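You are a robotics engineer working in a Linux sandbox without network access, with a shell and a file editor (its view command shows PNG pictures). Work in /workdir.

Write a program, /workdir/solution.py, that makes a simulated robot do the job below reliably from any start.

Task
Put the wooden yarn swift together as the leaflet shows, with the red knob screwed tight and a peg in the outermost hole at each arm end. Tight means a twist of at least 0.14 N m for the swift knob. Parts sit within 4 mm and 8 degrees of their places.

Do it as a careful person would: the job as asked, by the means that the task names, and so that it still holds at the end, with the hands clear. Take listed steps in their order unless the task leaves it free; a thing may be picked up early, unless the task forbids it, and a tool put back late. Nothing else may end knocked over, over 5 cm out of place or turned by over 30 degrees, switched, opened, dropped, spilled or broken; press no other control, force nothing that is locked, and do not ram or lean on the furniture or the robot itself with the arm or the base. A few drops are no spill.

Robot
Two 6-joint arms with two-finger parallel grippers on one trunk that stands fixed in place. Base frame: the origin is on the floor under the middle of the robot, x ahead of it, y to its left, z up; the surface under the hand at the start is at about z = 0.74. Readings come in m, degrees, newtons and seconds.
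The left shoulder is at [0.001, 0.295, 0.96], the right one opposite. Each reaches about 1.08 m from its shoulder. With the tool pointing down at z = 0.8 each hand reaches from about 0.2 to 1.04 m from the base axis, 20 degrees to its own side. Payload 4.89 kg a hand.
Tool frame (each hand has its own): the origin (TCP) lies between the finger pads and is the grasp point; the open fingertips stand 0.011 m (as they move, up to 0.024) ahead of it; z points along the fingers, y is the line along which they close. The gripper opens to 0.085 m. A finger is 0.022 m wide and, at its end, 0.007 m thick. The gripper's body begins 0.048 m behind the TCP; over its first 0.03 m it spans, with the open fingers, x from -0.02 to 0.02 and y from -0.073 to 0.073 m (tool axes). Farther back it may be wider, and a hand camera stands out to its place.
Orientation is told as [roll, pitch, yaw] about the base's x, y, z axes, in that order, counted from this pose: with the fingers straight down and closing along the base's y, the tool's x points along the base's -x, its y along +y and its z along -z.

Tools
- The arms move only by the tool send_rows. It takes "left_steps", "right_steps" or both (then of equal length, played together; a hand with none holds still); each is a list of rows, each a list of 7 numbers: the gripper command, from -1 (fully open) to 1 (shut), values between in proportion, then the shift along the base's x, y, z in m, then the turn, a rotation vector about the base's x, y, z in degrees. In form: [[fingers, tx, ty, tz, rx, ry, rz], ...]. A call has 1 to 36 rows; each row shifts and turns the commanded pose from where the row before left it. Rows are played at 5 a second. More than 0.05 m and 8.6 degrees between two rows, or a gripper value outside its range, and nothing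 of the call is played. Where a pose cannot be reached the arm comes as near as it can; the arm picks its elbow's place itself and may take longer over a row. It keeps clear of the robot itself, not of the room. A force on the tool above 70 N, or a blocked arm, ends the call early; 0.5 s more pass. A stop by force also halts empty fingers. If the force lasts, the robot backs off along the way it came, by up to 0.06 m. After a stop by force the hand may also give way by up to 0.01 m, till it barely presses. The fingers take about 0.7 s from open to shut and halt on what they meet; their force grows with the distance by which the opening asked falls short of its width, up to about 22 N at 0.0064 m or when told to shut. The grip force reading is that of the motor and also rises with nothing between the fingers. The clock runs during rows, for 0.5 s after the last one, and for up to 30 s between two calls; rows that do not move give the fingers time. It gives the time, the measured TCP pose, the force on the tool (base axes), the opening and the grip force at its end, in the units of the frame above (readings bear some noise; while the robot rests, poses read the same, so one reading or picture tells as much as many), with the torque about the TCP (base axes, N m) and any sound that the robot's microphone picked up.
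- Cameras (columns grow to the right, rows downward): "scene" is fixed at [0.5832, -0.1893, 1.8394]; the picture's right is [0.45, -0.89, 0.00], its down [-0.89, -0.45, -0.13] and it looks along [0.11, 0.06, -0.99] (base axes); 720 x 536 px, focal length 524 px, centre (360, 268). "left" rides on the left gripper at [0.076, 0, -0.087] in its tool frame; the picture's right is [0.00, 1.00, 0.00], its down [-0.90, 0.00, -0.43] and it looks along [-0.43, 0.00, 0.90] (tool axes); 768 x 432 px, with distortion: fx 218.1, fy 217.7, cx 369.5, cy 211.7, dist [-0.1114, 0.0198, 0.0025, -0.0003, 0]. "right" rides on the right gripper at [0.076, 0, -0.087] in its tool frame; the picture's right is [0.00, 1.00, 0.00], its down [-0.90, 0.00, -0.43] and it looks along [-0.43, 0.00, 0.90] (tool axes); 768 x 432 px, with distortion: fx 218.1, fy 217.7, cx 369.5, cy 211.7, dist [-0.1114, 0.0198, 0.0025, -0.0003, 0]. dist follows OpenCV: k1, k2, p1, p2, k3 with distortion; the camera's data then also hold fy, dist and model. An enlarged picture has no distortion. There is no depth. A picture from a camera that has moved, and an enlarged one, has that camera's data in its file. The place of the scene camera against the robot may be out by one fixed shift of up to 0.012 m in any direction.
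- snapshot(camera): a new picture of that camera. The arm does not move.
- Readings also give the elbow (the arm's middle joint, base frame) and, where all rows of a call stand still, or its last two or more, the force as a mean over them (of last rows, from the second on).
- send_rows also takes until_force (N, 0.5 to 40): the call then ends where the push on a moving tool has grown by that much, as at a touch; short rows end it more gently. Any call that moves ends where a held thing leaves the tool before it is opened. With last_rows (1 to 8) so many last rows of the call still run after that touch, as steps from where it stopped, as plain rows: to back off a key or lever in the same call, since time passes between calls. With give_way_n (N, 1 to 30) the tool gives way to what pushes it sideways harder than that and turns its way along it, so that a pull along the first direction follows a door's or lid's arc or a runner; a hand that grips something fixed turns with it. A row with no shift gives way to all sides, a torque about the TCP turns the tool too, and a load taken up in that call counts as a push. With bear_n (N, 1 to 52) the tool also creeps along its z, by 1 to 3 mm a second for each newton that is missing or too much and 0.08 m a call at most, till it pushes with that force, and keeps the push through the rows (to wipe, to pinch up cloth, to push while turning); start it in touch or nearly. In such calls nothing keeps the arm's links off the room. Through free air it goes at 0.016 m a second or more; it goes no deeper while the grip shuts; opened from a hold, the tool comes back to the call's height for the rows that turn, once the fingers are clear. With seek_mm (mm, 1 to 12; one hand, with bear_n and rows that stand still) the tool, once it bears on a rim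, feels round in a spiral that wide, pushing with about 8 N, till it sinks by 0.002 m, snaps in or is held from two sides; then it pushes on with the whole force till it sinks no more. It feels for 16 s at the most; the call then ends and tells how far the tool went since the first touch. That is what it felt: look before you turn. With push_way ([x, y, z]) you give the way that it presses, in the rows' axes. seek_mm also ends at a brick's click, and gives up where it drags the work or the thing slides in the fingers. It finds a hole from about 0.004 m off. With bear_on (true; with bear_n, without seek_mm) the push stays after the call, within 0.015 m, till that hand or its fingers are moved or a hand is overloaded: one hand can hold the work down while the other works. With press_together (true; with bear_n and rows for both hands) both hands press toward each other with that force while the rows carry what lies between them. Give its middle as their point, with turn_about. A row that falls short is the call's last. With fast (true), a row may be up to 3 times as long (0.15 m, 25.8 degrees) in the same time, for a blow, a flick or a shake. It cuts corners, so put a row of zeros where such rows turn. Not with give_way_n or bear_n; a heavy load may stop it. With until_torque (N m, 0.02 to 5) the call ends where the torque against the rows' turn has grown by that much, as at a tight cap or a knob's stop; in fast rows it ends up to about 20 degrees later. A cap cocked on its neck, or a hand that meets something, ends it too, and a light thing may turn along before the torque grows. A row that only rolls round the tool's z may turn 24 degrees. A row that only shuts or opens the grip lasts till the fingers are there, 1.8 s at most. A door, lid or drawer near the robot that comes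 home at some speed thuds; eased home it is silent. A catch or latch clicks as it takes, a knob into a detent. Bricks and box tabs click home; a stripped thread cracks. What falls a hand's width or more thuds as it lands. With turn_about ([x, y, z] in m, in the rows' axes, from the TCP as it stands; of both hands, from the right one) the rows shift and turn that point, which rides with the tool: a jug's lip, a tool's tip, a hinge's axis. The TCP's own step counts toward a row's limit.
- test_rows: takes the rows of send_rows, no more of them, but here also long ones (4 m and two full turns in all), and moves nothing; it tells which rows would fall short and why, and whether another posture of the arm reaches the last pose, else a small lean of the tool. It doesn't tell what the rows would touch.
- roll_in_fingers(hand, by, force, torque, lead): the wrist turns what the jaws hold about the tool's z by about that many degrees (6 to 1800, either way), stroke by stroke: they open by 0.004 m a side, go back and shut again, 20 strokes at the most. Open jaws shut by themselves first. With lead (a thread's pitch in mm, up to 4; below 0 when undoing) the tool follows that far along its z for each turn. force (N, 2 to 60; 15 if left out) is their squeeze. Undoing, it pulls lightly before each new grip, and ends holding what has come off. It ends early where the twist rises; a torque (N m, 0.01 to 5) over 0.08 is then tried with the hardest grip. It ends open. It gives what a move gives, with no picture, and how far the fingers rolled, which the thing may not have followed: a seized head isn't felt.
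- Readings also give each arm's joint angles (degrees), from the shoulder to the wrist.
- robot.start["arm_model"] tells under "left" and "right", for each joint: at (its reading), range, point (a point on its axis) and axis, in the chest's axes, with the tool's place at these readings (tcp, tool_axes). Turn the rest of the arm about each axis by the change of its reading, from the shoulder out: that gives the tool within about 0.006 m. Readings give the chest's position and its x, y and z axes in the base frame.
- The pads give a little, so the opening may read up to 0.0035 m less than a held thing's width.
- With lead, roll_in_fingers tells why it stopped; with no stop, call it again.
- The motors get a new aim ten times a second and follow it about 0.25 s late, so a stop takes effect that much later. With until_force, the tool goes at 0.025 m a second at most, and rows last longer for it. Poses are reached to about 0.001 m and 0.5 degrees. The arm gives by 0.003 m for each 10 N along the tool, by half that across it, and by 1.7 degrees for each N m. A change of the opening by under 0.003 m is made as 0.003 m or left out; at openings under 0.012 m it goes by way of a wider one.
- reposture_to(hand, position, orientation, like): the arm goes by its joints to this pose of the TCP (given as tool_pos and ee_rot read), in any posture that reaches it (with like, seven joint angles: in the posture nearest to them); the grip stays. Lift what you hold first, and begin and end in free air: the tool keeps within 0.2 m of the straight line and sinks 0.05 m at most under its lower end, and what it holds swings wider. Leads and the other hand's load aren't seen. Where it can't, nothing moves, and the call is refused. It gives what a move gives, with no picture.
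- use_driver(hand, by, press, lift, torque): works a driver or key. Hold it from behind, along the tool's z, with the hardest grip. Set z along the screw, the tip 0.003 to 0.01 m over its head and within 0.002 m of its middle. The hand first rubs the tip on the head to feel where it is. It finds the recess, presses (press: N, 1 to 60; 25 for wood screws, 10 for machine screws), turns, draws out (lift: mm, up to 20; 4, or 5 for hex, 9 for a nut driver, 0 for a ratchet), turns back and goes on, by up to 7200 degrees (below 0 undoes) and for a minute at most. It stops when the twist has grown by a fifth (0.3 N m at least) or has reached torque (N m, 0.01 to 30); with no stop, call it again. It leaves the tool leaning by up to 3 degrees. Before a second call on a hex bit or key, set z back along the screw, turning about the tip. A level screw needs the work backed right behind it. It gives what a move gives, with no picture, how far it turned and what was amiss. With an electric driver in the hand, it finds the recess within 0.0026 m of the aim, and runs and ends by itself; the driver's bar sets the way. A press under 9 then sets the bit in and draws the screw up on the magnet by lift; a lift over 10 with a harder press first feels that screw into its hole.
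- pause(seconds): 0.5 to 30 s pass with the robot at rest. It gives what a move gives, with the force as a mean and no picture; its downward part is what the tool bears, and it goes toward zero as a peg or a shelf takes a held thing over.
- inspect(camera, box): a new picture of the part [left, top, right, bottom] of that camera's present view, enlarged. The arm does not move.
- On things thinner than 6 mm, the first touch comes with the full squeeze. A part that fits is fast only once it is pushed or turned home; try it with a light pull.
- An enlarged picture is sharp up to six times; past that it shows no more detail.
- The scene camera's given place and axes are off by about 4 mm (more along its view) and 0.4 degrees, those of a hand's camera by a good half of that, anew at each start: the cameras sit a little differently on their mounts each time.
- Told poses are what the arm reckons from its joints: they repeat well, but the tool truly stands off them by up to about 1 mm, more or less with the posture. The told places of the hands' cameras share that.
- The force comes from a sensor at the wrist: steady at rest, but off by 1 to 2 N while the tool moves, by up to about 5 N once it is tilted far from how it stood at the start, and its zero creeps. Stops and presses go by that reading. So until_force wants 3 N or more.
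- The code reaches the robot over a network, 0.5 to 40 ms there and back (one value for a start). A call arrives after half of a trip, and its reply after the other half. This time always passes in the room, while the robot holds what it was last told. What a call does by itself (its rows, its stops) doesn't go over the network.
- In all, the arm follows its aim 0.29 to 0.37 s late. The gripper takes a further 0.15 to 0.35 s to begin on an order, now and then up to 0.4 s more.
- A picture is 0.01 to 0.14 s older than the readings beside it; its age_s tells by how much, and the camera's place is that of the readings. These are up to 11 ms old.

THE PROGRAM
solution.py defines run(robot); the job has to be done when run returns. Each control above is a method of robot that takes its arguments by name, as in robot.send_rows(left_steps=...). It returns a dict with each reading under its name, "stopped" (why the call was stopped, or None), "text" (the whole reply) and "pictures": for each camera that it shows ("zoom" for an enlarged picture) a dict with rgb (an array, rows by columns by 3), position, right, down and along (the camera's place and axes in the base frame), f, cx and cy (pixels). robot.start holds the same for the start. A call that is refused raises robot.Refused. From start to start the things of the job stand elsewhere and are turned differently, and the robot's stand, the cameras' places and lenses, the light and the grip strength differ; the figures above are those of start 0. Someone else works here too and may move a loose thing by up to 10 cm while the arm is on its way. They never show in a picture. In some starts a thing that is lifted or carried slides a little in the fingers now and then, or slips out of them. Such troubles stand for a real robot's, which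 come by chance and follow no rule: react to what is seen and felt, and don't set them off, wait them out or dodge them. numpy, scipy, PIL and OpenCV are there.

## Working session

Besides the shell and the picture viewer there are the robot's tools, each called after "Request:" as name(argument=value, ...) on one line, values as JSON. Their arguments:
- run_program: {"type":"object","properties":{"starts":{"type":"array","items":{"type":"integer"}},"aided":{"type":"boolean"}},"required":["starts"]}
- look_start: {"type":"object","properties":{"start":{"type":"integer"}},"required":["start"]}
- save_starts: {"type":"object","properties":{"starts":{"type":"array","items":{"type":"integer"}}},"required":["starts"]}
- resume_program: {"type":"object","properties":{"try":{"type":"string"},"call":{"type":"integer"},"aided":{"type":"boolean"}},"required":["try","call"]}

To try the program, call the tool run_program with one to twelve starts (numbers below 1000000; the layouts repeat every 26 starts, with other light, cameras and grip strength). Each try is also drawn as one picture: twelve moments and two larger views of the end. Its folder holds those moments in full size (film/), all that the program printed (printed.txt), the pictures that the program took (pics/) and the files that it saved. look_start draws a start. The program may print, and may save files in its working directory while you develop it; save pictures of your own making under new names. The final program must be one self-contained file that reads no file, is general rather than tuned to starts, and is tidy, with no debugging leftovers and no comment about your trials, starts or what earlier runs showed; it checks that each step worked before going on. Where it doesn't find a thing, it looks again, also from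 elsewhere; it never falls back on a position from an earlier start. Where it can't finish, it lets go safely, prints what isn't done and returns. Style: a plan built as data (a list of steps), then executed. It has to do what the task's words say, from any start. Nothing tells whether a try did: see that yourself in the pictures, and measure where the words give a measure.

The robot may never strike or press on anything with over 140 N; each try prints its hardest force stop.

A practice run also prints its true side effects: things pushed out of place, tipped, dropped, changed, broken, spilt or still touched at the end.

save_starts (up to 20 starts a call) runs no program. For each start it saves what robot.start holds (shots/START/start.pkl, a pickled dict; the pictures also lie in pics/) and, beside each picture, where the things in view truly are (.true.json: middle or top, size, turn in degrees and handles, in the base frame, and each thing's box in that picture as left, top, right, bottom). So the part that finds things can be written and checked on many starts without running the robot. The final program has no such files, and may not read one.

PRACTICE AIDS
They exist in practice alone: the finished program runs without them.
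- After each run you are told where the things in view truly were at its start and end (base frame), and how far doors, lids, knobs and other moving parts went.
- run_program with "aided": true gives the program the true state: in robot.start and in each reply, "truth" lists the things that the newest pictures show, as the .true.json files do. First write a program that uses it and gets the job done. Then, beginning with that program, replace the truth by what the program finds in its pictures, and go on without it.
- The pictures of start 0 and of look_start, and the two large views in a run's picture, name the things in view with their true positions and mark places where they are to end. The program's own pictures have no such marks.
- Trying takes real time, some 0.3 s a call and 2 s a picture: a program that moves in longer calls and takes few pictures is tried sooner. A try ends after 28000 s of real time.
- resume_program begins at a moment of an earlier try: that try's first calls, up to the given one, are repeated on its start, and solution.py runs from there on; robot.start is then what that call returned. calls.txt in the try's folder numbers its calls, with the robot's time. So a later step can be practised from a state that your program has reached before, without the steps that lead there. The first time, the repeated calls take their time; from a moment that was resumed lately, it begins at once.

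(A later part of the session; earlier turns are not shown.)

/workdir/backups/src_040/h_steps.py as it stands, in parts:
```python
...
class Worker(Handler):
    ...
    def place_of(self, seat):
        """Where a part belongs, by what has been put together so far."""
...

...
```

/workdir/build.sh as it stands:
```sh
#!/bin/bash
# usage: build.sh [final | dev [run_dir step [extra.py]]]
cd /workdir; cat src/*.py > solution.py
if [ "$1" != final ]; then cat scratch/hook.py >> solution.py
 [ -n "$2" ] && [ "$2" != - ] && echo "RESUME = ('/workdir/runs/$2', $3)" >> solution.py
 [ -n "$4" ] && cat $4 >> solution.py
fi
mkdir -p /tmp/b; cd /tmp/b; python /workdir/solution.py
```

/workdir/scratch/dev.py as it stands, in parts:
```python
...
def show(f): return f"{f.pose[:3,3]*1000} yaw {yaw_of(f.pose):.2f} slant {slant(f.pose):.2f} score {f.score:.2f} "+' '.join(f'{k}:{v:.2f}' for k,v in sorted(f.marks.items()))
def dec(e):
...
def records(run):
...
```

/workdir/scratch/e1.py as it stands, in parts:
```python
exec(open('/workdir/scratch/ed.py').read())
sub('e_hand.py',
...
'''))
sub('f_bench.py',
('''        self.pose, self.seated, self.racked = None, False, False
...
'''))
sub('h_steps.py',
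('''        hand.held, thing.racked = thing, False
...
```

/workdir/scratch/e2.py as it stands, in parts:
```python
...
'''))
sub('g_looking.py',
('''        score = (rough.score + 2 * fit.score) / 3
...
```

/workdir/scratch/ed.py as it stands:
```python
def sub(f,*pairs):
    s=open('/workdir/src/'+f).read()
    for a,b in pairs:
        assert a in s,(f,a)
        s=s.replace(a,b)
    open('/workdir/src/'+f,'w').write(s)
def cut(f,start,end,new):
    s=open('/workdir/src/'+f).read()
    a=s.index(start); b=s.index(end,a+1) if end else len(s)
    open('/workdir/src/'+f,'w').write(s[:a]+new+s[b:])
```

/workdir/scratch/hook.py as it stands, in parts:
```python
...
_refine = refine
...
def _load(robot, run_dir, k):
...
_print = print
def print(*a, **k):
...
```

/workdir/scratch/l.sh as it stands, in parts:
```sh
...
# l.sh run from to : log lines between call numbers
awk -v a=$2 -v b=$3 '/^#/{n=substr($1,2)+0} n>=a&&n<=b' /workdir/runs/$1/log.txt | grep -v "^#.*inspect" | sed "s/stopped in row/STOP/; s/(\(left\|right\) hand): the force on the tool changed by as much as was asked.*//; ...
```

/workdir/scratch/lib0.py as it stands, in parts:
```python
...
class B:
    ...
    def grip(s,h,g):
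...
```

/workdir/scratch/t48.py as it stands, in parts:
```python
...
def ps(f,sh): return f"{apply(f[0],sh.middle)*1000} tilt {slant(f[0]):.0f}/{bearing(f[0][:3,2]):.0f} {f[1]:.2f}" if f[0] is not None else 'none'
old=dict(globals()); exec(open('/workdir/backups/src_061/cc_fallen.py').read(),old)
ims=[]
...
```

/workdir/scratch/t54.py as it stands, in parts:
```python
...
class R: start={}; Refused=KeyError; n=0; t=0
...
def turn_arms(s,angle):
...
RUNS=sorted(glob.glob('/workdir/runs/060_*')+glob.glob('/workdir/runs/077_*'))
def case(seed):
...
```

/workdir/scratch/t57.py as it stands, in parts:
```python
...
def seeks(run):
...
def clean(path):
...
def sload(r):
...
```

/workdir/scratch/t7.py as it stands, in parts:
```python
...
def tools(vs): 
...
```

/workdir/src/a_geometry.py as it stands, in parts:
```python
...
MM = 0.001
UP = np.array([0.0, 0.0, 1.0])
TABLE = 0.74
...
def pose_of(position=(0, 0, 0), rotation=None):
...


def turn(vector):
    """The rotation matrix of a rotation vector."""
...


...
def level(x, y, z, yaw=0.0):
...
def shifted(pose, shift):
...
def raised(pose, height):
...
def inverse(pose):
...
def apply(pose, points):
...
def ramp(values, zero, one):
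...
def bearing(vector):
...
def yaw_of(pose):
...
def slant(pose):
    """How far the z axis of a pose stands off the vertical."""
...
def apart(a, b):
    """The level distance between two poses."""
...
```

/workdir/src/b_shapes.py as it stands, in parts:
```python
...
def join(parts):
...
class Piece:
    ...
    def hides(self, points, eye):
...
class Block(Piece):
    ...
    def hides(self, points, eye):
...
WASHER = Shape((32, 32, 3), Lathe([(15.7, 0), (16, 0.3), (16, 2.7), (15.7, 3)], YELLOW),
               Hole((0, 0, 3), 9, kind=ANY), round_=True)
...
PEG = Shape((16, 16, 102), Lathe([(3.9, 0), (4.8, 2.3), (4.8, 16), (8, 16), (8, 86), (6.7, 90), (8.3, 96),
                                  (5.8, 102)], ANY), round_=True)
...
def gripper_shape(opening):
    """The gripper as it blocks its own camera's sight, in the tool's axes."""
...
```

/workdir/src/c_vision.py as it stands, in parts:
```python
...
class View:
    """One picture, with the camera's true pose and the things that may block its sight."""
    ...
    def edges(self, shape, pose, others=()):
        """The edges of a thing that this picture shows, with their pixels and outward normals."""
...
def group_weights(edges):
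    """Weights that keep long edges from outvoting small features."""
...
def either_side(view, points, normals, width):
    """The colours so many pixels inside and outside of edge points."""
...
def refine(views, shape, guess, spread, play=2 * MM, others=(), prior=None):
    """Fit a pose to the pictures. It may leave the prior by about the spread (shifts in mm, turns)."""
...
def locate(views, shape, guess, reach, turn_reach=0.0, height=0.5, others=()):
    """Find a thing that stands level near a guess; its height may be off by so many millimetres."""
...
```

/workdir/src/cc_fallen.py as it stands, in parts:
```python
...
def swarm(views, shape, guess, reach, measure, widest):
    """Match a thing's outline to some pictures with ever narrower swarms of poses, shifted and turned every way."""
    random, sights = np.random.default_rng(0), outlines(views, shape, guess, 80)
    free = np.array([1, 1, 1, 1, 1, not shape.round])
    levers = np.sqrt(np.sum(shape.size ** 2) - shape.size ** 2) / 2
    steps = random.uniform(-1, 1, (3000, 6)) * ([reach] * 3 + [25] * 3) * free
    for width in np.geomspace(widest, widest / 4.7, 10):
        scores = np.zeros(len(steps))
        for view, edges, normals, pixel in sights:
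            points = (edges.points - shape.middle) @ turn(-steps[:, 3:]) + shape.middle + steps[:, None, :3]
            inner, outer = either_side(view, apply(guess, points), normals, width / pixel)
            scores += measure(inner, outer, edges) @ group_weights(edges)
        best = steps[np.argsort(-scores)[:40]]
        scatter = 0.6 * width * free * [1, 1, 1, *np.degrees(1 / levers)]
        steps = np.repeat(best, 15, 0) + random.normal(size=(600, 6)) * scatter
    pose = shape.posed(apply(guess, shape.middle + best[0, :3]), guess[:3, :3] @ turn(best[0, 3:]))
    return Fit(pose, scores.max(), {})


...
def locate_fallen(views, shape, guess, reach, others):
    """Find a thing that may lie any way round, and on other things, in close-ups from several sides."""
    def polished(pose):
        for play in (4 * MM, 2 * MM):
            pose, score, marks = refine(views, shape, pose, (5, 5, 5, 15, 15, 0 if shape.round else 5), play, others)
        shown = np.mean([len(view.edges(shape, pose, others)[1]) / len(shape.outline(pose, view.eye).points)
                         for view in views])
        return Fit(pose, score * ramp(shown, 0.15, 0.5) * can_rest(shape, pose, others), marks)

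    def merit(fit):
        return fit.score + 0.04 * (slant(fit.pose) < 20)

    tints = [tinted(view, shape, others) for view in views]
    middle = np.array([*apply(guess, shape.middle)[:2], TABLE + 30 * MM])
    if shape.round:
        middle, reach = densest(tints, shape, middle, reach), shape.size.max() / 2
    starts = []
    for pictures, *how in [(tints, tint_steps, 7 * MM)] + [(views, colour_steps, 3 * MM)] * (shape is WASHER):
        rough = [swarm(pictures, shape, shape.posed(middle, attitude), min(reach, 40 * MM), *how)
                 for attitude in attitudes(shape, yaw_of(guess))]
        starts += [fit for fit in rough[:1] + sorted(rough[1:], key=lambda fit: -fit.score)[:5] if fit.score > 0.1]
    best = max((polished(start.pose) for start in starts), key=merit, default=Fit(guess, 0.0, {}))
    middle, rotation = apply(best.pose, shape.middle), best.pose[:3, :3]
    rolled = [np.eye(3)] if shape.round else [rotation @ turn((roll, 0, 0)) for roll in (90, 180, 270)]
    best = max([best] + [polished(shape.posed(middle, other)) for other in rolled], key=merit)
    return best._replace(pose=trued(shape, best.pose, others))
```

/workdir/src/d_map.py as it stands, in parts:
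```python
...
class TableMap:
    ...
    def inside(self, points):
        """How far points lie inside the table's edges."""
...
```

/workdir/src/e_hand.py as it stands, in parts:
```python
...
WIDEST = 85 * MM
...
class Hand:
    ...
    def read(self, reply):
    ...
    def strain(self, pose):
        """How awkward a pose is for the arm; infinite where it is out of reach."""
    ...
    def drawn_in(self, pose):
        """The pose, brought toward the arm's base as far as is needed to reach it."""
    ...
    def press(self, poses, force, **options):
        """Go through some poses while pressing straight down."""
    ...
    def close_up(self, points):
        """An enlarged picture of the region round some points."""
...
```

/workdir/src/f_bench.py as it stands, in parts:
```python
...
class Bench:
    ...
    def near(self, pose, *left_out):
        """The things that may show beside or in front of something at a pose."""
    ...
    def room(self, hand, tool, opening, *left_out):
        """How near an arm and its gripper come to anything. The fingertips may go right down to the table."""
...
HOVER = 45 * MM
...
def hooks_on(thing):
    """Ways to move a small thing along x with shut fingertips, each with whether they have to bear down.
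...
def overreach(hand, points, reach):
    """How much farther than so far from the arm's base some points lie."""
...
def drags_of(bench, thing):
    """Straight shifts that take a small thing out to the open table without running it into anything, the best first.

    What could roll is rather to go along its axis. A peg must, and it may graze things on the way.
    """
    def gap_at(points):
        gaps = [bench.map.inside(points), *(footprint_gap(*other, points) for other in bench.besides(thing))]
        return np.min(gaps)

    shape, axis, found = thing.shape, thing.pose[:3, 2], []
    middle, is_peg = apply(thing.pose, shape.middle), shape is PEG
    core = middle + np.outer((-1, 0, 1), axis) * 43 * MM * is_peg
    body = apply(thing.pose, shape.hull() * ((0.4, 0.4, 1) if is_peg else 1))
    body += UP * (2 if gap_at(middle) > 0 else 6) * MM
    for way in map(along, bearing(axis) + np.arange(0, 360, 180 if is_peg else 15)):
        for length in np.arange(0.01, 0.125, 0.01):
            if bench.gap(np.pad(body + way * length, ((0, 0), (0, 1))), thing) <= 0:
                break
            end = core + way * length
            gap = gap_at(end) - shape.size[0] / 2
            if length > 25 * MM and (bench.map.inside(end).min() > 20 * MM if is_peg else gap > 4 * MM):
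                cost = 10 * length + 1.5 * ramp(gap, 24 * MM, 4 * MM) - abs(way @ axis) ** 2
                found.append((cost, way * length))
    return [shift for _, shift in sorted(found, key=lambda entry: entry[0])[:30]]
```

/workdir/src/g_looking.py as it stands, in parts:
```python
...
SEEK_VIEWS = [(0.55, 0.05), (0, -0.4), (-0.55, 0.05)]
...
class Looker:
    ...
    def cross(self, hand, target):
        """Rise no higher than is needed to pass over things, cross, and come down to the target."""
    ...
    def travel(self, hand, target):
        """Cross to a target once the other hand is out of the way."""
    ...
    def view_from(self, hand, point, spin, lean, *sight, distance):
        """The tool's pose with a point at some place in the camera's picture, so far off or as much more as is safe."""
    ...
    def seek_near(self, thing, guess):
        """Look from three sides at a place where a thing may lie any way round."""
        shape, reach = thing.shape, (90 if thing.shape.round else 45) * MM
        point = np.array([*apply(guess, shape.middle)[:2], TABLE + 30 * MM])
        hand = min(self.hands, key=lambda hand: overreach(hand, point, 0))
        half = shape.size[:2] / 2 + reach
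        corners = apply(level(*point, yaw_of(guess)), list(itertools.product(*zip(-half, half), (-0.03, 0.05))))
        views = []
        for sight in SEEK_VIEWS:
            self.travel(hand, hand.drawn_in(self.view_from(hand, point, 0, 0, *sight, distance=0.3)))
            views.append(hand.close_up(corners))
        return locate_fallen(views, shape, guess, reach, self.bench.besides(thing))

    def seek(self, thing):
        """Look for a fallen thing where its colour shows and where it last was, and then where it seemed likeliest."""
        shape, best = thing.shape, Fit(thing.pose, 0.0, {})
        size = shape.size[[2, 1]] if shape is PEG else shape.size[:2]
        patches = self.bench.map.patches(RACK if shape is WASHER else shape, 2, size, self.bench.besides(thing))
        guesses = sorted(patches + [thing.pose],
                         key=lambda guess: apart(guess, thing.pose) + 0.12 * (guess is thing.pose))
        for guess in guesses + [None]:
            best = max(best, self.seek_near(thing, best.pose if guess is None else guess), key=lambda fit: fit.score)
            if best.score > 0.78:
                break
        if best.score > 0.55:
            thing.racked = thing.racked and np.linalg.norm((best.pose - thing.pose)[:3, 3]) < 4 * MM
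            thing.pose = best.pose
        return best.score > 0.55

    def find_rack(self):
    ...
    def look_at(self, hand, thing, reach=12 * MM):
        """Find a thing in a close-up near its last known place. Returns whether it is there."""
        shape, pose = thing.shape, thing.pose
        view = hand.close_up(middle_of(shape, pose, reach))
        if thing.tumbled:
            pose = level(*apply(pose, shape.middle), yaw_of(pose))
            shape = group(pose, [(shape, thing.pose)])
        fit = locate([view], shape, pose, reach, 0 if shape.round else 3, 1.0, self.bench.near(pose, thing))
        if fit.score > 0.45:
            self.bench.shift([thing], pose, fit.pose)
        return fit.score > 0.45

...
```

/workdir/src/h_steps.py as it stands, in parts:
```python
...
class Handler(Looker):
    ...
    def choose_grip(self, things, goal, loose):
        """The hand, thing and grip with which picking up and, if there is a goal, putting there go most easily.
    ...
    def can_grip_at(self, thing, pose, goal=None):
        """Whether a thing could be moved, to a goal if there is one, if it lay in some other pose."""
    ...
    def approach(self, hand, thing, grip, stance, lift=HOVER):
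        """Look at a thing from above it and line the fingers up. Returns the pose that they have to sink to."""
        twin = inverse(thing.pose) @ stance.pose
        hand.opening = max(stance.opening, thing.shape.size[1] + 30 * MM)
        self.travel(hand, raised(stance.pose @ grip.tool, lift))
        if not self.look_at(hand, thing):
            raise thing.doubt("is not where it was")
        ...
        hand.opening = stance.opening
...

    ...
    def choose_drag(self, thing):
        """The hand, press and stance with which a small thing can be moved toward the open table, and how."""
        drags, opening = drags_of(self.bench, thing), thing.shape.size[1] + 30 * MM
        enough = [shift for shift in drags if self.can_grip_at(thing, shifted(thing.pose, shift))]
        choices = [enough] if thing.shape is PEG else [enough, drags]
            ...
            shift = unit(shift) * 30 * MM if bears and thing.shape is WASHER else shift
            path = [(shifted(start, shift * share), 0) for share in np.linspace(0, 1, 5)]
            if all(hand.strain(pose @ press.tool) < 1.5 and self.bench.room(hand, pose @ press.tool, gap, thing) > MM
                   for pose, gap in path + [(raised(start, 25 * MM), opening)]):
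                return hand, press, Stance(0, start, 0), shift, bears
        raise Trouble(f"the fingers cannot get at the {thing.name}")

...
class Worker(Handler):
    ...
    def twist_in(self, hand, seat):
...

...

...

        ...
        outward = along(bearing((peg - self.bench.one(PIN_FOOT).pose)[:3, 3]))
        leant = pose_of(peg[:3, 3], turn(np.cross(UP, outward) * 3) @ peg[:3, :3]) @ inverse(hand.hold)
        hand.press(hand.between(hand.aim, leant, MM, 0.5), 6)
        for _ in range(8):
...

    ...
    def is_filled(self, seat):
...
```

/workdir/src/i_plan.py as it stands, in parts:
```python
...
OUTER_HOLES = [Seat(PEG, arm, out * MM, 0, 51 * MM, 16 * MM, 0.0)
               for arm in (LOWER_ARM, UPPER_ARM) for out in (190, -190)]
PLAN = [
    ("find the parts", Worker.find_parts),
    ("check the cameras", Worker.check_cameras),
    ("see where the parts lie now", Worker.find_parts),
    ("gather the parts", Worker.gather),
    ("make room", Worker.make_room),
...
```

```bash
cd /workdir; cp src/cc_fallen.py scratch/cc_old.py; python - <<'E'
exec(open('/workdir/scratch/ed.py').read())
sub('cc_fallen.py',
("""            points = (edges.points - shape.middle) @ turn(-steps[:, 3:]) + shape.middle + steps[:, None, :3]
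            inner, outer = either_side(view, apply(guess, points), normals, width / pixel)
            scores += measure(inner, outer, edges) @ group_weights(edges)
""","""            points = (edges.points - shape.middle) @ turn(-steps[:, 3:]) + shape.middle + steps[:, None, :3]
            points = apply(guess, points)
            inner, outer = either_side(view, points, normals, width / pixel)
            above = ramp(points[..., 2].min(1) - TABLE, -15 * MM, -5 * MM)
            scores += measure(inner, outer, edges) @ group_weights(edges) * above
"""),
("* (shape is WASHER):\n        rough", "* (shape in (WASHER, PEG)):\n        rough"),
)
E
cat > scratch/t59.py <<'E'
import sys; A=sys.argv[1:]; sys.argv=sys.argv[:1]
exec(open('/workdir/scratch/t57.py').read())
import os
new=locate_fallen; G=dict(globals()); exec(open('/workdir/scratch/cc_old.py').read(),G); old=G['locate_fallen']
part,of=int(A[0]),int(A[1]); i=0
def br(f,sh): return f"{(apply(f[0],sh.middle)*1000).round()} ax {bearing(f[0][:3,2]):.0f} tilt {slant(f[0]):.0f} sc {f[1]:.2f}"
for d in sorted(glob.glob('/workdir/runs/0[5-7]*')):
    run=os.path.basename(d)
    if not os.path.exists(d+'/seeks.pkl'): continue
    for r in seeks(run):
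        if A[2]=='peg' and (r['shape']!='PEG' or run.startswith('078') and r['fit'][1]<0.55 and r['n'] not in (100,103,156,158,203,361)): continue
        if A[2]!='peg' and (r['shape']=='PEG' or r['fit'][1]<0.55): continue
        i+=1
        if i%of!=part: continue
        try: vs,sh,ot=sload(r)
        except Exception as e: print(run,r['n'],'skip',e); continue
        a=old(vs,sh,r['guess'],r['reach'],ot); b=new(vs,sh,r['guess'],r['reach'],ot)
        same=np.linalg.norm(apply(a[0],sh.middle)-apply(b[0],sh.middle))<3*MM and abs(a[1]-b[1])<.1
        print('same' if same else 'DIFF',run,r['n'],r['shape'],'| was',br(r['fit'],sh),'| old',br(a,sh),'| new',br(b,sh),flush=True)
E
cd /tmp/b; export OMP_NUM_THREADS=1 OPENBLAS_NUM_THREADS=1; (timeout 570 python /workdir/scratch/t59.py 0 2 peg > p0.txt 2>&1 & timeout 570 python /workdir/scratch/t59.py 1 2 peg > p1.txt 2>&1; wait); sort -k2 p0.txt p1.txt | grep -v ^same; grep -c ^same p0.txt p1.txt
```

```text
DIFF 056_start42 196 PEG | was [618.  50. 792.] ax -143 tilt 36 sc 0.37 | old [618.  46. 795.] ax 71 tilt 153 sc 0.50 | new [622.  56. 786.] ax -113 tilt 19 sc 0.49
DIFF 056_start42 197 PEG | was [608.  23. 840.] ax 0 tilt 0 sc 0.91 | old [610.  21. 837.] ax -177 tilt 4 sc 0.42 | new [607.  21. 843.] ax 0 tilt 0 sc 0.72
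DIFF 056_start44 183 PEG | was [584.  15. 819.] ax 0 tilt 0 sc 0.71 | old [603.  41. 793.] ax -126 tilt 19 sc 0.52 | new [604.  43. 788.] ax -127 tilt 19 sc 0.54
DIFF 056_start47 181 PEG | was [ 777. -186.  795.] ax -91 tilt 91 sc 0.93 | old [ 783. -190.  771.] ax 76 tilt 125 sc 0.20 | new [ 786. -176.  797.] ax 169 tilt 25 sc 0.10
DIFF 056_start47 187 PEG | was [ 797. -168.  761.] ax -178 tilt 6 sc 0.00 | old [ 774. -199.  772.] ax -113 tilt 60 sc 0.19 | new [ 785. -195.  813.] ax -77 tilt 109 sc 0.37
DIFF 056_start47 188 PEG | was [ 873. -576.  823.] ax -85 tilt 127 sc 0.43 | old [ 886. -481.  820.] ax -123 tilt 46 sc 0.49 | new [ 870. -542.  805.] ax -88 tilt 107 sc 0.55
DIFF 056_start47 189 PEG | was [ 872. -520.  797.] ax -129 tilt 6 sc 0.38 | old [ 876. -497.  829.] ax 62 tilt 115 sc 0.44 | new [ 866. -533.  791.] ax 0 tilt 0 sc 0.58
DIFF 056_start47 194 PEG | was [ 778. -187.  797.] ax -123 tilt 4 sc 0.00 | old [ 778. -187.  796.] ax 118 tilt 4 sc 0.00 | new [ 778. -180.  823.] ax 116 tilt 58 sc 0.41
DIFF 056_start47 195 PEG | was [1016.  -11.  810.] ax 29 tilt 92 sc 0.64 | old [1013.   -2.  797.] ax -148 tilt 36 sc 0.38 | new [1002.  -16.  796.] ax 31 tilt 119 sc 0.57
DIFF 056_start47 196 PEG | was [ 581. -788.  698.] ax 0 tilt 0 sc 0.00 | old [ 557. -785.  761.] ax 0 tilt 0 sc 0.00 | new [ 588. -771.  788.] ax -6 tilt 17 sc 0.51
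DIFF 056_start47 197 PEG | was [1023.  -22.  789.] ax -168 tilt 56 sc 0.77 | old [1093.   14.  732.] ax -161 tilt 15 sc 0.00 | new [1051.  -10.  788.] ax -133 tilt 18 sc 0.29
DIFF 056_start47 203 PEG | was [1025.  -17.  807.] ax -162 tilt 89 sc 0.73 | old [1049.  -11.  813.] ax -163 tilt 14 sc 0.09 | new [1033.    2.  784.] ax -169 tilt 34 sc 0.39
DIFF 056_start47 209 PEG | was [1054.   -9.  815.] ax 13 tilt 127 sc 0.63 | old [1142.   19.  726.] ax 0 tilt 0 sc 0.00 | new [1081.    1.  777.] ax -176 tilt 11 sc 0.00
DIFF 056_start47 210 PEG | was [ 873. -574.  826.] ax -83 tilt 127 sc 0.43 | old [ 897. -527.  796.] ax 152 tilt 6 sc 0.39 | new [ 904. -491.  754.] ax -93 tilt 83 sc 0.54
DIFF 056_start47 211 PEG | was [ 898. -519.  776.] ax 49 tilt 103 sc 0.39 | old [ 905. -507.  772.] ax 49 tilt 111 sc 0.61 | new [ 895. -519.  775.] ax -130 tilt 57 sc 0.64
DIFF 056_start47 212 PEG | was [1030.  -16.  758.] ax -164 tilt 16 sc 0.00 | old [1040.    3.  807.] ax -165 tilt 17 sc 0.32 | new [1026.   -7.  783.] ax -166 tilt 42 sc 0.52
DIFF 057_start53 192 PEG | was [ 789. -293.  748.] ax 99 tilt 90 sc 0.99 | old [ 787. -292.  749.] ax 99 tilt 91 sc 0.77 | new [ 792. -291.  748.] ax 99 tilt 90 sc 0.78
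DIFF 077_start103 185 PEG | was [ 906. -282.  748.] ax 40 tilt 90 sc 0.97 | old [ 905. -280.  754.] ax 40 tilt 90 sc 0.70 | new [ 910. -283.  748.] ax 40 tilt 90 sc 0.82
DIFF 078_start107 103 PEG | was [979. -33. 721.] ax 0 tilt 0 sc 0.00 | old [980. -37. 724.] ax 0 tilt 0 sc 0.00 | new [987. -54. 746.] ax -46 tilt 87 sc 0.82
DIFF 078_start107 156 PEG | was [991. -35. 717.] ax 0 tilt 0 sc 0.00 | old [1007.  -57.  728.] ax 0 tilt 0 sc 0.00 | new [987. -56. 747.] ax 136 tilt 93 sc 0.69
DIFF 078_start107 158 PEG | was [991. -39. 722.] ax 0 tilt 0 sc 0.00 | old [945. -45. 789.] ax 0 tilt 0 sc 0.40 | new [987. -55. 748.] ax -44 tilt 90 sc 0.80
DIFF 078_start107 203 PEG | was [987. -33. 721.] ax 0 tilt 0 sc 0.00 | old [956. -64. 781.] ax -108 tilt 47 sc 0.47 | new [985. -56. 749.] ax -43 tilt 89 sc 0.71
DIFF 078_start107 217 PEG | was [ 834. -571.  799.] ax -90 tilt 16 sc 0.64 | old [ 832. -574.  835.] ax -88 tilt 15 sc 0.42 | new [ 841. -559.  775.] ax 100 tilt 75 sc 0.53
DIFF 078_start107 271 PEG | was [ 834. -572.  799.] ax -90 tilt 16 sc 0.63 | old [ 842. -575.  797.] ax -129 tilt 6 sc 0.67 | new [ 841. -559.  775.] ax 101 tilt 73 sc 0.55
DIFF 078_start107 361 PEG | was [964. -19. 717.] ax 0 tilt 0 sc 0.00 | old [998. -54. 728.] ax 0 tilt 0 sc 0.00 | new [986. -54. 746.] ax -48 tilt 90 sc 0.73
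DIFF 078_start107 446 PEG | was [987. -55. 748.] ax -45 tilt 90 sc 0.97 | old [985. -60. 760.] ax -56 tilt 76 sc 0.64 | new [990. -55. 748.] ax -44 tilt 90 sc 0.86
DIFF 078_start107 485 PEG | was [877. -45. 748.] ax 126 tilt 90 sc 0.94 | old [875. -44. 757.] ax 126 tilt 89 sc 0.71 | new [880. -45. 748.] ax 126 tilt 90 sc 0.80
DIFF 078_start107 51 PEG | was [676. -66. 772.] ax 157 tilt 90 sc 0.99 | old [661. -57. 772.] ax -23 tilt 90 sc 0.71 | new [675. -63. 772.] ax 157 tilt 90 sc 0.78
DIFF 078_start107 526 PEG | was [ 746. -327.  855.] ax 0 tilt 0 sc 0.92 | old [ 747. -325.  856.] ax 0 tilt 0 sc 0.60 | new [ 747. -325.  804.] ax 0 tilt 0 sc 0.60
DIFF 078_start107 661 PEG | was [ 746. -327.  855.] ax 0 tilt 0 sc 0.92 | old [ 744. -327.  854.] ax 0 tilt 0 sc 0.65 | new [ 746. -324.  827.] ax 44 tilt 4 sc 0.67
DIFF 078_start107 688 PEG | was [ 746. -327.  855.] ax 0 tilt 0 sc 0.93 | old [ 746. -330.  855.] ax 0 tilt 0 sc 0.62 | new [ 747. -326.  856.] ax 0 tilt 0 sc 0.57
DIFF 078_start107 742 PEG | was [ 746. -327.  855.] ax 0 tilt 0 sc 0.90 | old [ 745. -328.  855.] ax 0 tilt 0 sc 0.57 | new [ 748. -324.  849.] ax 36 tilt 4 sc 0.58
DIFF 078_start107 8 PEG | was [656. 113. 748.] ax 46 tilt 90 sc 1.00 | old [653. 114. 748.] ax 47 tilt 90 sc 0.76 | new [657. 110. 748.] ax 46 tilt 89 sc 0.78
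p0.txt:7
p1.txt:8
```

```bash
cd /workdir; python - <<'E'
exec(open('/workdir/scratch/ed.py').read())
sub('g_looking.py',
("""            self.travel(hand, hand.drawn_in(self.view_from(hand, point, 0, 0, *sight, distance=0.3)))
            views.append(hand.close_up(corners))
""","""            tools = [self.view_from(hand, point, 0, lean, *sight, distance=0.3) for lean in (0, 12, 24)]
            tool = next((tool for tool in tools if np.isfinite(hand.strain(tool))), tools[-1])
            self.travel(hand, hand.drawn_in(tool))
            views.append(hand.close_up(corners))
"""),
("""        if best.score > 0.55:
            thing.racked = thing.racked and np.linalg.norm((best.pose - thing.pose)[:3, 3]) < 4 * MM
            thing.pose = best.pose
        return best.score > 0.55
""","""        found = best.score > (0.67 if shape is PEG else 0.55)
        if found:
            thing.racked = thing.racked and np.linalg.norm((best.pose - thing.pose)[:3, 3]) < 4 * MM
            thing.pose = best.pose
        return found
"""),
("""        fit = locate([view], shape, pose, reach, 0 if shape.round else 3, 1.0, self.bench.near(pose, thing))
        if fit.score > 0.45:
""","""        others = self.bench.near(pose, thing)
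        fit = locate([view], shape, pose, reach, 0 if shape.round else 3, 1.0, others)
        if fit.score < 0.7 and shape is PEG:
            leaning = refine([view], shape, fit.pose, (2, 2, 2, 3, 3, 0), 3 * MM, others)
            fit = leaning if leaning.score > fit.score + 0.15 else fit
        if fit.score > 0.45:
"""),
)
sub('h_steps.py',
("""        leant = pose_of(peg[:3, 3], turn(np.cross(UP, outward) * 3) @ peg[:3, :3]) @ inverse(hand.hold)
""","""        leant = pose_of(peg[:3, 3], turn(np.cross(UP, outward) * 3) @ turn(UP * yaw_of(peg))) @ inverse(hand.hold)
"""))
E
./build.sh dev; cat > scratch/t60.py <<'E'
import sys; sys.argv=sys.argv[:1]
exec(open('/workdir/scratch/t54.py').read())
w=_load(R(),'/workdir/runs/078_start107',16)
for xy in ((0.985,-0.055),(0.95,-0.3),(1.0,0.2),(0.9,-0.1),(0.6,-0.1),(0.58,0.3)):
    point=np.array([*xy,TABLE+.03]); hand=min(w.hands,key=lambda h:overreach(h,point,0))
    for sight in SEEK_VIEWS:
        out=[]
        for lean in (0,12,24):
            t=w.view_from(hand,point,0,lean,*sight,distance=0.3); d=hand.drawn_in(t); eye=(d@hand.camera)[:3,3]
            pts=point+np.array([(a,b,-.022) for a in (-.04,0,.04) for b in (-.04,0,.04)])
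            out.append(f"{lean}: st {hand.strain(t):.1f} in {np.linalg.norm((d-t)[:3,3])*1000:.0f} z {d[2,3]:.2f} hid {gripper_shape(WIDEST).hides(d,pts,eye).sum()} room {w.bench.room(hand,d,WIDEST)*1000:.0f}")
        _print(xy,hand.name,sight,' | '.join(out))
# the leaning peg
exec(open('/workdir/scratch/t57.py').read().split("if __name__")[0].split('\n',1)[1])
for r in records('078_start107'):
    if r['caller']=='look_at' and r['n']>=527:
        meta,pose,bl=r['views'][0]
        v=View({**meta,'rgb':clean(f"/workdir/runs/078_start107/f{r['n']:03d}_PEG.jpg")}); v.pose=pose; v.blockers=[(dec(a),b) for a,b in bl]
        ot=[(dec(a),b) for a,b in r['others']]
        f=_refine([v],PEG,r['fit'][0],(2,2,2,3,3,0),3*MM,ot)
        _print(r['n'],round(r['fit'][1],2),'->',show(f),f.pose[:3,2].round(3)*57)
E
cd /tmp/b; python /workdir/scratch/t60.py
```

```text
(0.985, -0.055) right (0.55, 0.05) 0: st inf in 37 z 0.91 hid 2 room 50 | 12: st 0.0 in 0 z 0.90 hid 0 room 50 | 24: st 0.0 in 0 z 0.88 hid 0 room 50
(0.985, -0.055) right (0, -0.4) 0: st inf in 172 z 0.98 hid 0 room 50 | 12: st inf in 73 z 0.99 hid 0 room 50 | 24: st 0.3 in 0 z 0.99 hid 0 room 50
(0.985, -0.055) right (-0.55, 0.05) 0: st inf in 78 z 0.91 hid 4 room 50 | 12: st 2.4 in 0 z 0.90 hid 0 room 45 | 24: st 0.0 in 0 z 0.88 hid 0 room 47
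(0.95, -0.3) right (0.55, 0.05) 0: st 0.0 in 0 z 0.91 hid 1 room 50 | 12: st 0.0 in 0 z 0.90 hid 0 room 50 | 24: st 0.0 in 0 z 0.88 hid 0 room 50
(0.95, -0.3) right (0, -0.4) 0: st inf in 75 z 0.98 hid 0 room 50 | 12: st 0.4 in 0 z 0.99 hid 0 room 50 | 24: st 0.0 in 0 z 0.99 hid 0 room 50
(0.95, -0.3) right (-0.55, 0.05) 0: st 1.1 in 0 z 0.91 hid 1 room 50 | 12: st 0.0 in 0 z 0.90 hid 0 room 50 | 24: st 0.0 in 0 z 0.88 hid 0 room 50
(1.0, 0.2) left (0.55, 0.05) 0: st inf in 50 z 0.91 hid 3 room 49 | 12: st 0.1 in 0 z 0.90 hid 0 room 38 | 24: st 0.0 in 0 z 0.88 hid 0 room 41
(1.0, 0.2) left (0, -0.4) 0: st inf in 143 z 0.98 hid 0 room 50 | 12: st inf in 44 z 0.99 hid 0 room 50 | 24: st 0.0 in 0 z 0.99 hid 0 room 50
(1.0, 0.2) left (-0.55, 0.05) 0: st inf in 8 z 0.91 hid 1 room 50 | 12: st 0.0 in 0 z 0.90 hid 0 room 50 | 24: st 0.0 in 0 z 0.88 hid 0 room 50
(0.9, -0.1) right (0.55, 0.05) 0: st 0.0 in 0 z 0.91 hid 1 room 50 | 12: st 0.0 in 0 z 0.90 hid 0 room 50 | 24: st 0.0 in 0 z 0.88 hid 0 room 50
(0.9, -0.1) right (0, -0.4) 0: st inf in 76 z 0.98 hid 0 room 50 | 12: st 0.5 in 0 z 0.99 hid 0 room 50 | 24: st 0.0 in 0 z 0.99 hid 0 room 50
(0.9, -0.1) right (-0.55, 0.05) 0: st 1.2 in 0 z 0.91 hid 1 room 50 | 12: st 0.0 in 0 z 0.90 hid 0 room 50 | 24: st 0.0 in 0 z 0.88 hid 0 room 50
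(0.6, -0.1) right (0.55, 0.05) 0: st 0.0 in 0 z 0.91 hid 1 room 26 | 12: st 0.0 in 0 z 0.90 hid 0 room 25 | 24: st inf in 0 z 0.88 hid 0 room 39
(0.6, -0.1) right (0, -0.4) 0: st 0.0 in 0 z 0.98 hid 0 room 50 | 12: st 0.0 in 0 z 0.99 hid 0 room 50 | 24: st 0.0 in 0 z 0.99 hid 0 room 50
(0.6, -0.1) right (-0.55, 0.05) 0: st 0.0 in 0 z 0.91 hid 1 room 50 | 12: st 0.0 in 0 z 0.90 hid 1 room 50 | 24: st 0.0 in 0 z 0.88 hid 0 room 50
(0.58, 0.3) left (0.55, 0.05) 0: st 0.0 in 0 z 0.91 hid 1 room 50 | 12: st 0.0 in 0 z 0.90 hid 0 room 50 | 24: st inf in 0 z 0.88 hid 0 room 50
(0.58, 0.3) left (0, -0.4) 0: st 0.0 in 0 z 0.98 hid 0 room 50 | 12: st 0.0 in 0 z 0.99 hid 0 room 50 | 24: st 0.0 in 0 z 0.99 hid 0 room 50
(0.58, 0.3) left (-0.55, 0.05) 0: st 0.0 in 0 z 0.91 hid 0 room 50 | 12: st inf in 0 z 0.90 hid 0 room 50 | 24: st inf in 0 z 0.88 hid 0 room 50
527 0.4 -> [ 745.7 -326.1  803.8] yaw 0.01 slant 1.27 score 0.63 body:0.63 [ 0.5 -1.2 57. ]
554 0.42 -> [ 745.7 -326.1  803.9] yaw 0.01 slant 1.22 score 0.64 body:0.64 [ 0.4 -1.1 57. ]
581 0.4 -> [ 745.3 -325.8  803.9] yaw 0.01 slant 1.35 score 0.61 body:0.61 [ 0.6 -1.2 57. ]
608 0.41 -> [ 745.6 -326.2  803.6] yaw 0.01 slant 1.26 score 0.70 body:0.70 [ 0.5 -1.1 57. ]
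635 0.41 -> [ 745.8 -326.   803.9] yaw 0.01 slant 1.22 score 0.65 body:0.65 [ 0.4 -1.1 57. ]
662 0.39 -> [ 745.  -325.8  803.6] yaw 0.02 slant 1.60 score 0.61 body:0.61 [ 1.  -1.3 57. ]
689 0.4 -> [ 744.9 -325.9  804. ] yaw 0.01 slant 1.44 score 0.59 body:0.59 [ 0.8 -1.2 57. ]
716 0.43 -> [ 745.7 -325.8  803.8] yaw 0.01 slant 1.38 score 0.58 body:0.58 [ 0.6 -1.2 57. ]
743 0.44 -> [ 745.9 -326.3  803.6] yaw 0.01 slant 1.25 score 0.67 body:0.67 [ 0.6 -1.1 57. ]
```

```bash
cd /workdir; python - <<'E'
exec(open('/workdir/scratch/ed.py').read())
sub('h_steps.py',
("""        twin = inverse(thing.pose) @ stance.pose
        hand.opening = max(stance.opening, thing.shape.size[1] + 30 * MM)
        self.travel(hand, raised(stance.pose @ grip.tool, lift))
""","""        twin, tool = inverse(thing.pose) @ stance.pose, stance.pose @ grip.tool
        hand.opening = max(stance.opening, thing.shape.size[1] + 30 * MM)
        while lift < 0.1 and self.bench.room(hand, raised(tool, lift), hand.opening, thing) < 6 * MM:
            lift += 8 * MM
        self.travel(hand, raised(tool, lift))
"""),
("""        drags, opening = drags_of(self.bench, thing), thing.shape.size[1] + 30 * MM
""","""        drags = drags_of(self.bench, thing)
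"""),
("""            path = [(shifted(start, shift * share), 0) for share in np.linspace(0, 1, 5)]
            if all(hand.strain(pose @ press.tool) < 1.5 and self.bench.room(hand, pose @ press.tool, gap, thing) > MM
                   for pose, gap in path + [(raised(start, 25 * MM), opening)]):
""","""            tool = start @ press.tool
            path = [shifted(tool, shift * share) for share in np.linspace(0, 1, 5)] + [raised(tool, 25 * MM)]
            if all(hand.strain(pose) < 1.5 and self.bench.room(hand, pose, 0, thing) > 1.5 * MM for pose in path):
"""))
E
./build.sh dev; cat > scratch/t61.py <<'E'
# how often does the hover get raised in ordinary picks?
import sys; sys.argv=sys.argv[:1]
exec(open('/workdir/scratch/t54.py').read())
for run in RUNS:
    out=[]
    for k in range(6,18):
        if not os.path.exists(f'{run}/state{k}.pkl'): continue
        w=_load(R(),run,k); seat=PLAN[k][2]
        if k>=14:
            free=[x for x in OUTER_HOLES if not w.is_filled(x)]
            seat=max(free,key=lambda seat:w.place_of(seat)[0,3]-sum(o.on is seat.on for o in free))
        goal=w.place_of(seat); things=[t for t in w.bench.things if t.shape is seat.shape and (not t.seated or k==13)]
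        things.sort(key=lambda t:apart(t.pose,goal))
        way=w.choose_grip(things,goal if k!=13 else None,False)
        if not way: out.append('-'); continue
        h,t,g,s=way; op=max(s.opening,t.shape.size[1]+30*MM)
        out.append(f"{w.bench.room(h,raised(s.pose@g.tool,HOVER),op,t)*1000:.0f}")
    _print(run[-12:],' '.join(out),flush=True)
E
cd /tmp/b; export OMP_NUM_THREADS=1 OPENBLAS_NUM_THREADS=1; (timeout 500 python /workdir/scratch/t61.py > p0.txt 2>&1 & timeout 500 python /workdir/scratch/t54.py - 2 13 30 137 141 123 160 102 101 122 125 130 134 156 172 185 150 > p1.txt 2>&1; wait); cat p0.txt p1.txt
```

```text
/060_start63 50 50 34 50 50 34 50 50 16 24 24 50
/060_start64 50 47 34 50 50 34 50 50 8 24 24 50
/060_start65 50 50 34 50 37 34 45 50 16 24 24 50
/060_start66 50 50 34 50 50 34 38 50 16 24 13 50
/060_start67 50 33 34 50 50 34 50 50 13 24 16 50
/060_start68 50 50 34 50 50 34 50 50 24 24 13 50
/060_start69 50 50 34 44 50 34 50 50 16 24 16 50
/060_start70 50 49 34 50 50 34 40 50 16 24 13 50
/060_start71 43 50 34 50 50 34 31 50 13 24 24 50
/060_start72 50 50 34 34 50 34 43 50 8 24 13 50
/060_start73 34 50 34 50 50 34 50 50 8 24 13 50
/060_start74 50 50 34 50 50 34 50 50 13 24 24 50
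077_start100 50 50 34 50 50 34 50 50 24 24 13 50
077_start103 50 45 34 50 50 34 50 50 16 24 13 50
077_start105 50 50 34 50 50 34 50 50 16 24 24 50
077_start107 48 50 34 26 50 34 33 50 13 24 24 50
077_start110 50 47 34 50 50 34 50 50 16 24 8 50
ok   2 077_start105 15 free [-56. -77.   8.] 82 turn35 !noget turn-35 lay 10s
FAIL 13 077_start107 17 foot [-49. -68.   8.] -59 turn35 !noget turn-35 !noget turn35 !noget 12s
FAIL 30 /060_start64 14 foot [-84. -31.   8.] 0 turn35 !noget turn-35 !noget turn35 !noget 11s
FAIL 137 /060_start71 17 foot [-31. -86.   8.] -95 turn-35 !noget turn35 !noget turn-35 !noget 13s
FAIL 141 /060_start69 16 prop [-57.  41.  22.] 14 turn35 !noget turn0 !noget turn35 !noget 17s
FAIL 123 /060_start63 16 foot [30. 72.  8.] -86 turn35 !noget turn-35 !noget turn35 !noget 27s
FAIL 160 /060_start64 16 foot [-73. -34.   8.] 170 turn35 !noget turn-35 !noget turn35 !noget 19s
ok   102 /060_start70 14 foot [ 30. 125.   8.] -83 turn-25 !noget turn0 drag70/25 lay 23s
ok   101 /060_start68 17 rack [213.   3.   8.] 67 drag80/0 5s
ok   122 077_start105 17 prop [66. 51. 22.] 58 turn25 drag50/0 drag90/25 lay 11s
ok   125 /060_start70 17 foot [ 65. 130.   8.] -139 turn-25 drag30/25 lay 7s
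ok   130 077_start100 15 free [131.  33.   8.] 175 turn25 drag100/0 lay 14s
ok   134 077_start103 17 free [-74.  75.   8.] -73 turn-35 drag30/0 lay 15s
ok   156 077_start110 14 free [-81. -69.   8.] -168 turn-35 drag50/0 12s
ok   172 /060_start68 14 prop [ 54. -52.  22.] 139 turn35 drag60/0 lay 10s
ok   185 /060_start67 14 foot [-87. -41.   8.] 174 turn35 drag50/0 16s
ok   150 /060_start71 14 foot [107.  78.   8.] 87 turn25 lay 4s
```

```bash
cd /tmp/b; cat > /workdir/scratch/t55.py <<'E'
import sys; A=sys.argv[1:]; sys.argv=sys.argv[:1]
exec(open('/workdir/scratch/t54.py').read())
for seed in map(int,A):
  for ang in (35,-35):
    w,peg,mode,run,k=case(seed); w.turn_arms(ang)
    m=apply(peg.pose,PEG.middle)
    drags=drags_of(w.bench,peg); enough=[s for s in drags if w.can_grip_at(peg,shifted(peg.pose,s))]
    _print(seed,ang,'mid',(m*1000).round(),'axis',round(bearing(peg.pose[:3,2])),'inside',round(w.bench.map.inside(m),3),'drags',len(drags),[ (d*1000).round()[:2].tolist() for d in drags[:12]],'enough',[(d*1000).round()[:2].tolist() for d in enough])
    for shift in (enough or drags)[:1]:
        res=[]
        for (press,b),h in itertools.product(hooks_on(peg),w.hands):
            tool=level(*m,bearing(shift))@press.tool
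            path=[shifted(tool,shift*s) for s in np.linspace(0,1,5)]+[raised(tool,25*MM)]
            st=max(h.strain(p) for p in path)
            if np.isfinite(st): res.append((round(min(w.bench.room(h,p,0,peg) for p in path)*1000,1),round(st,1),round(180-slant(tool)),h.name[0]))
        _print('    ',sorted(res,reverse=True)[:6])
E
export OMP_NUM_THREADS=1 OPENBLAS_NUM_THREADS=1; (timeout 500 python /workdir/scratch/t55.py 13 30 137 > p0.txt 2>&1 & timeout 500 python /workdir/scratch/t55.py 141 123 160 > p1.txt 2>&1; wait); sed 's/np.float64//g' p0.txt p1.txt; grep -n "def gripper_hull" -A22 /workdir/src/b_shapes.py
```

```text
13 35 mid [ 667. -149.  748.] axis -105 inside 0.057 drags 0 [] enough []
13 -35 mid [ 667. -149.  748.] axis -105 inside 0.057 drags 0 [] enough []
30 35 mid [688.  65. 748.] axis -35 inside 0.073 drags 0 [] enough []
30 -35 mid [688.  65. 748.] axis -35 inside 0.073 drags 0 [] enough []
137 35 mid [ 663. -123.  748.] axis -140 inside 0.045 drags 0 [] enough []
137 -35 mid [ 663. -123.  748.] axis -140 inside 0.045 drags 0 [] enough []
141 35 mid [766. -22. 762.] axis -54 inside 0.199 drags 1 [[-18.0, 24.0]] enough []
     [((0.0), (3.4), 25, 'l'), ((0.0), (3.3), 25, 'l'), ((0.0), (3.2), 25, 'l'), ((0.0), (3.1), 25, 'l'), ((0.0), (3.0), 25, 'l'), ((0.0), (3.0), 25, 'l')]
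141 -35 mid [766. -22. 762.] axis -54 inside 0.199 drags 3 [[18.0, -24.0], [-18.0, 24.0], [24.0, -32.0]] enough []
     [((0.0), (1.1), 0, 'l'), ((0.0), (1.0), 25, 'r'), ((0.0), (1.0), 25, 'r'), ((0.0), (1.0), 25, 'r'), ((0.0), (1.0), 25, 'r'), ((0.0), (1.0), 0, 'l')]
123 35 mid [ 827. -115.  748.] axis -179 inside 0.26 drags 9 [[30.0, 0.0], [40.0, 0.0], [50.0, 1.0], [60.0, 1.0], [70.0, 1.0], [80.0, 1.0], [90.0, 1.0], [100.0, 1.0], [110.0, 1.0]] enough []
     [((0.0), (2.2), 25, 'l'), ((0.0), (1.9), 25, 'l'), ((0.0), (1.7), 25, 'l'), ((0.0), (1.0), 25, 'r'), ((0.0), (1.0), 25, 'r'), ((0.0), (1.0), 25, 'r')]
123 -35 mid [ 827. -115.  748.] axis -179 inside 0.26 drags 9 [[30.0, 0.0], [40.0, 0.0], [50.0, 1.0], [60.0, 1.0], [70.0, 1.0], [80.0, 1.0], [90.0, 1.0], [100.0, 1.0], [110.0, 1.0]] enough []
     [((4.4), (1.0), 0, 'r'), ((4.4), (0.0), 0, 'r'), ((3.3), (1.0), 0, 'r'), ((3.3), (0.0), 0, 'r'), ((2.5), (0.4), 0, 'r'), ((2.5), (0.2), 0, 'r')]
160 35 mid [695.  56. 748.] axis 135 inside 0.08 drags 2 [[-21.0, 21.0], [-28.0, 28.0]] enough []
     [((6.7), (0.8), 0, 'l'), ((6.7), (0.4), 0, 'r'), ((6.7), (0.2), 0, 'r'), ((6.7), (0.0), 0, 'l'), ((4.4), (0.5), 25, 'l'), ((4.4), (0.1), 25, 'l')]
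160 -35 mid [695.  56. 748.] axis 135 inside 0.08 drags 2 [[-21.0, 21.0], [-28.0, 28.0]] enough []
     [((0.0), (0.9), 0, 'r'), ((0.0), (0.9), 0, 'r'), ((0.0), (0.9), 0, 'r'), ((0.0), (0.9), 0, 'l'), ((0.0), (0.9), 0, 'l'), ((0.0), (0.9), 0, 'l')]
319:def gripper_hull(opening):
320-    """Balls (x, y, z and radius in the tool's axes) that cover fingers, body, camera and wrist."""
321-    inner, tip = opening / MM / 2, reach_of_fingers(opening) / MM
322-    balls = [(x, side * (inner + share * thick), tip - back, 0)
323-             for back, half, thick in ((0, 11, 7), (10, 11, 8), (22, 11, 10), (34, 13, 14), (46, 19, 25), (58, 19, 35))
324-             for x in np.linspace(-half, half, 5) for share in (0, 0.5, 1) for side in (1, -1)]
325-    balls += [(x, y, z, 8) for x in (-12, 0, 12) for y in np.linspace(-65, 65, 11) for z in (-56, -70)]
326-    balls += [(0, 0, -115, 45), (0, 0, -150, 45), (0, 0, -190, 48), (0, 0, -242, 65), (80, 0, -98, 33)]
327-    return np.array(balls) * MM
```

```bash
cd /workdir; python - <<'E'
exec(open('/workdir/scratch/ed.py').read())
sub('f_bench.py',
("(bench.map.inside(end).min() > 20 * MM if is_peg else gap > 4 * MM)","(bench.map.inside(end[1]) > 22 * MM if is_peg else gap > 4 * MM)"))
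E
./build.sh dev; cd /tmp/b; export OMP_NUM_THREADS=1 OPENBLAS_NUM_THREADS=1; (timeout 500 python /workdir/scratch/t54.py - 13 30 137 > p0.txt 2>&1 & timeout 500 python /workdir/scratch/t54.py - 141 123 160 > p1.txt 2>&1; wait); cat p0.txt p1.txt
```

```text
FAIL 13 077_start107 17 foot [-49. -68.   8.] -59 turn35 !noget turn-35 !noget turn35 !noget 12s
FAIL 30 /060_start64 14 foot [-84. -31.   8.] 0 turn35 !noget turn-35 !noget turn35 !noget 26s
FAIL 137 /060_start71 17 foot [-31. -86.   8.] -95 turn-35 !noget turn35 !noget turn-35 !noget 18s
FAIL 141 /060_start69 16 prop [-57.  41.  22.] 14 turn35 !noget turn0 !noget turn35 !noget 17s
FAIL 123 /060_start63 16 foot [30. 72.  8.] -86 turn35 !noget turn-35 !noget turn35 !noget 28s
FAIL 160 /060_start64 16 foot [-73. -34.   8.] 170 turn35 !noget turn-35 !noget turn35 !noget 36s
```

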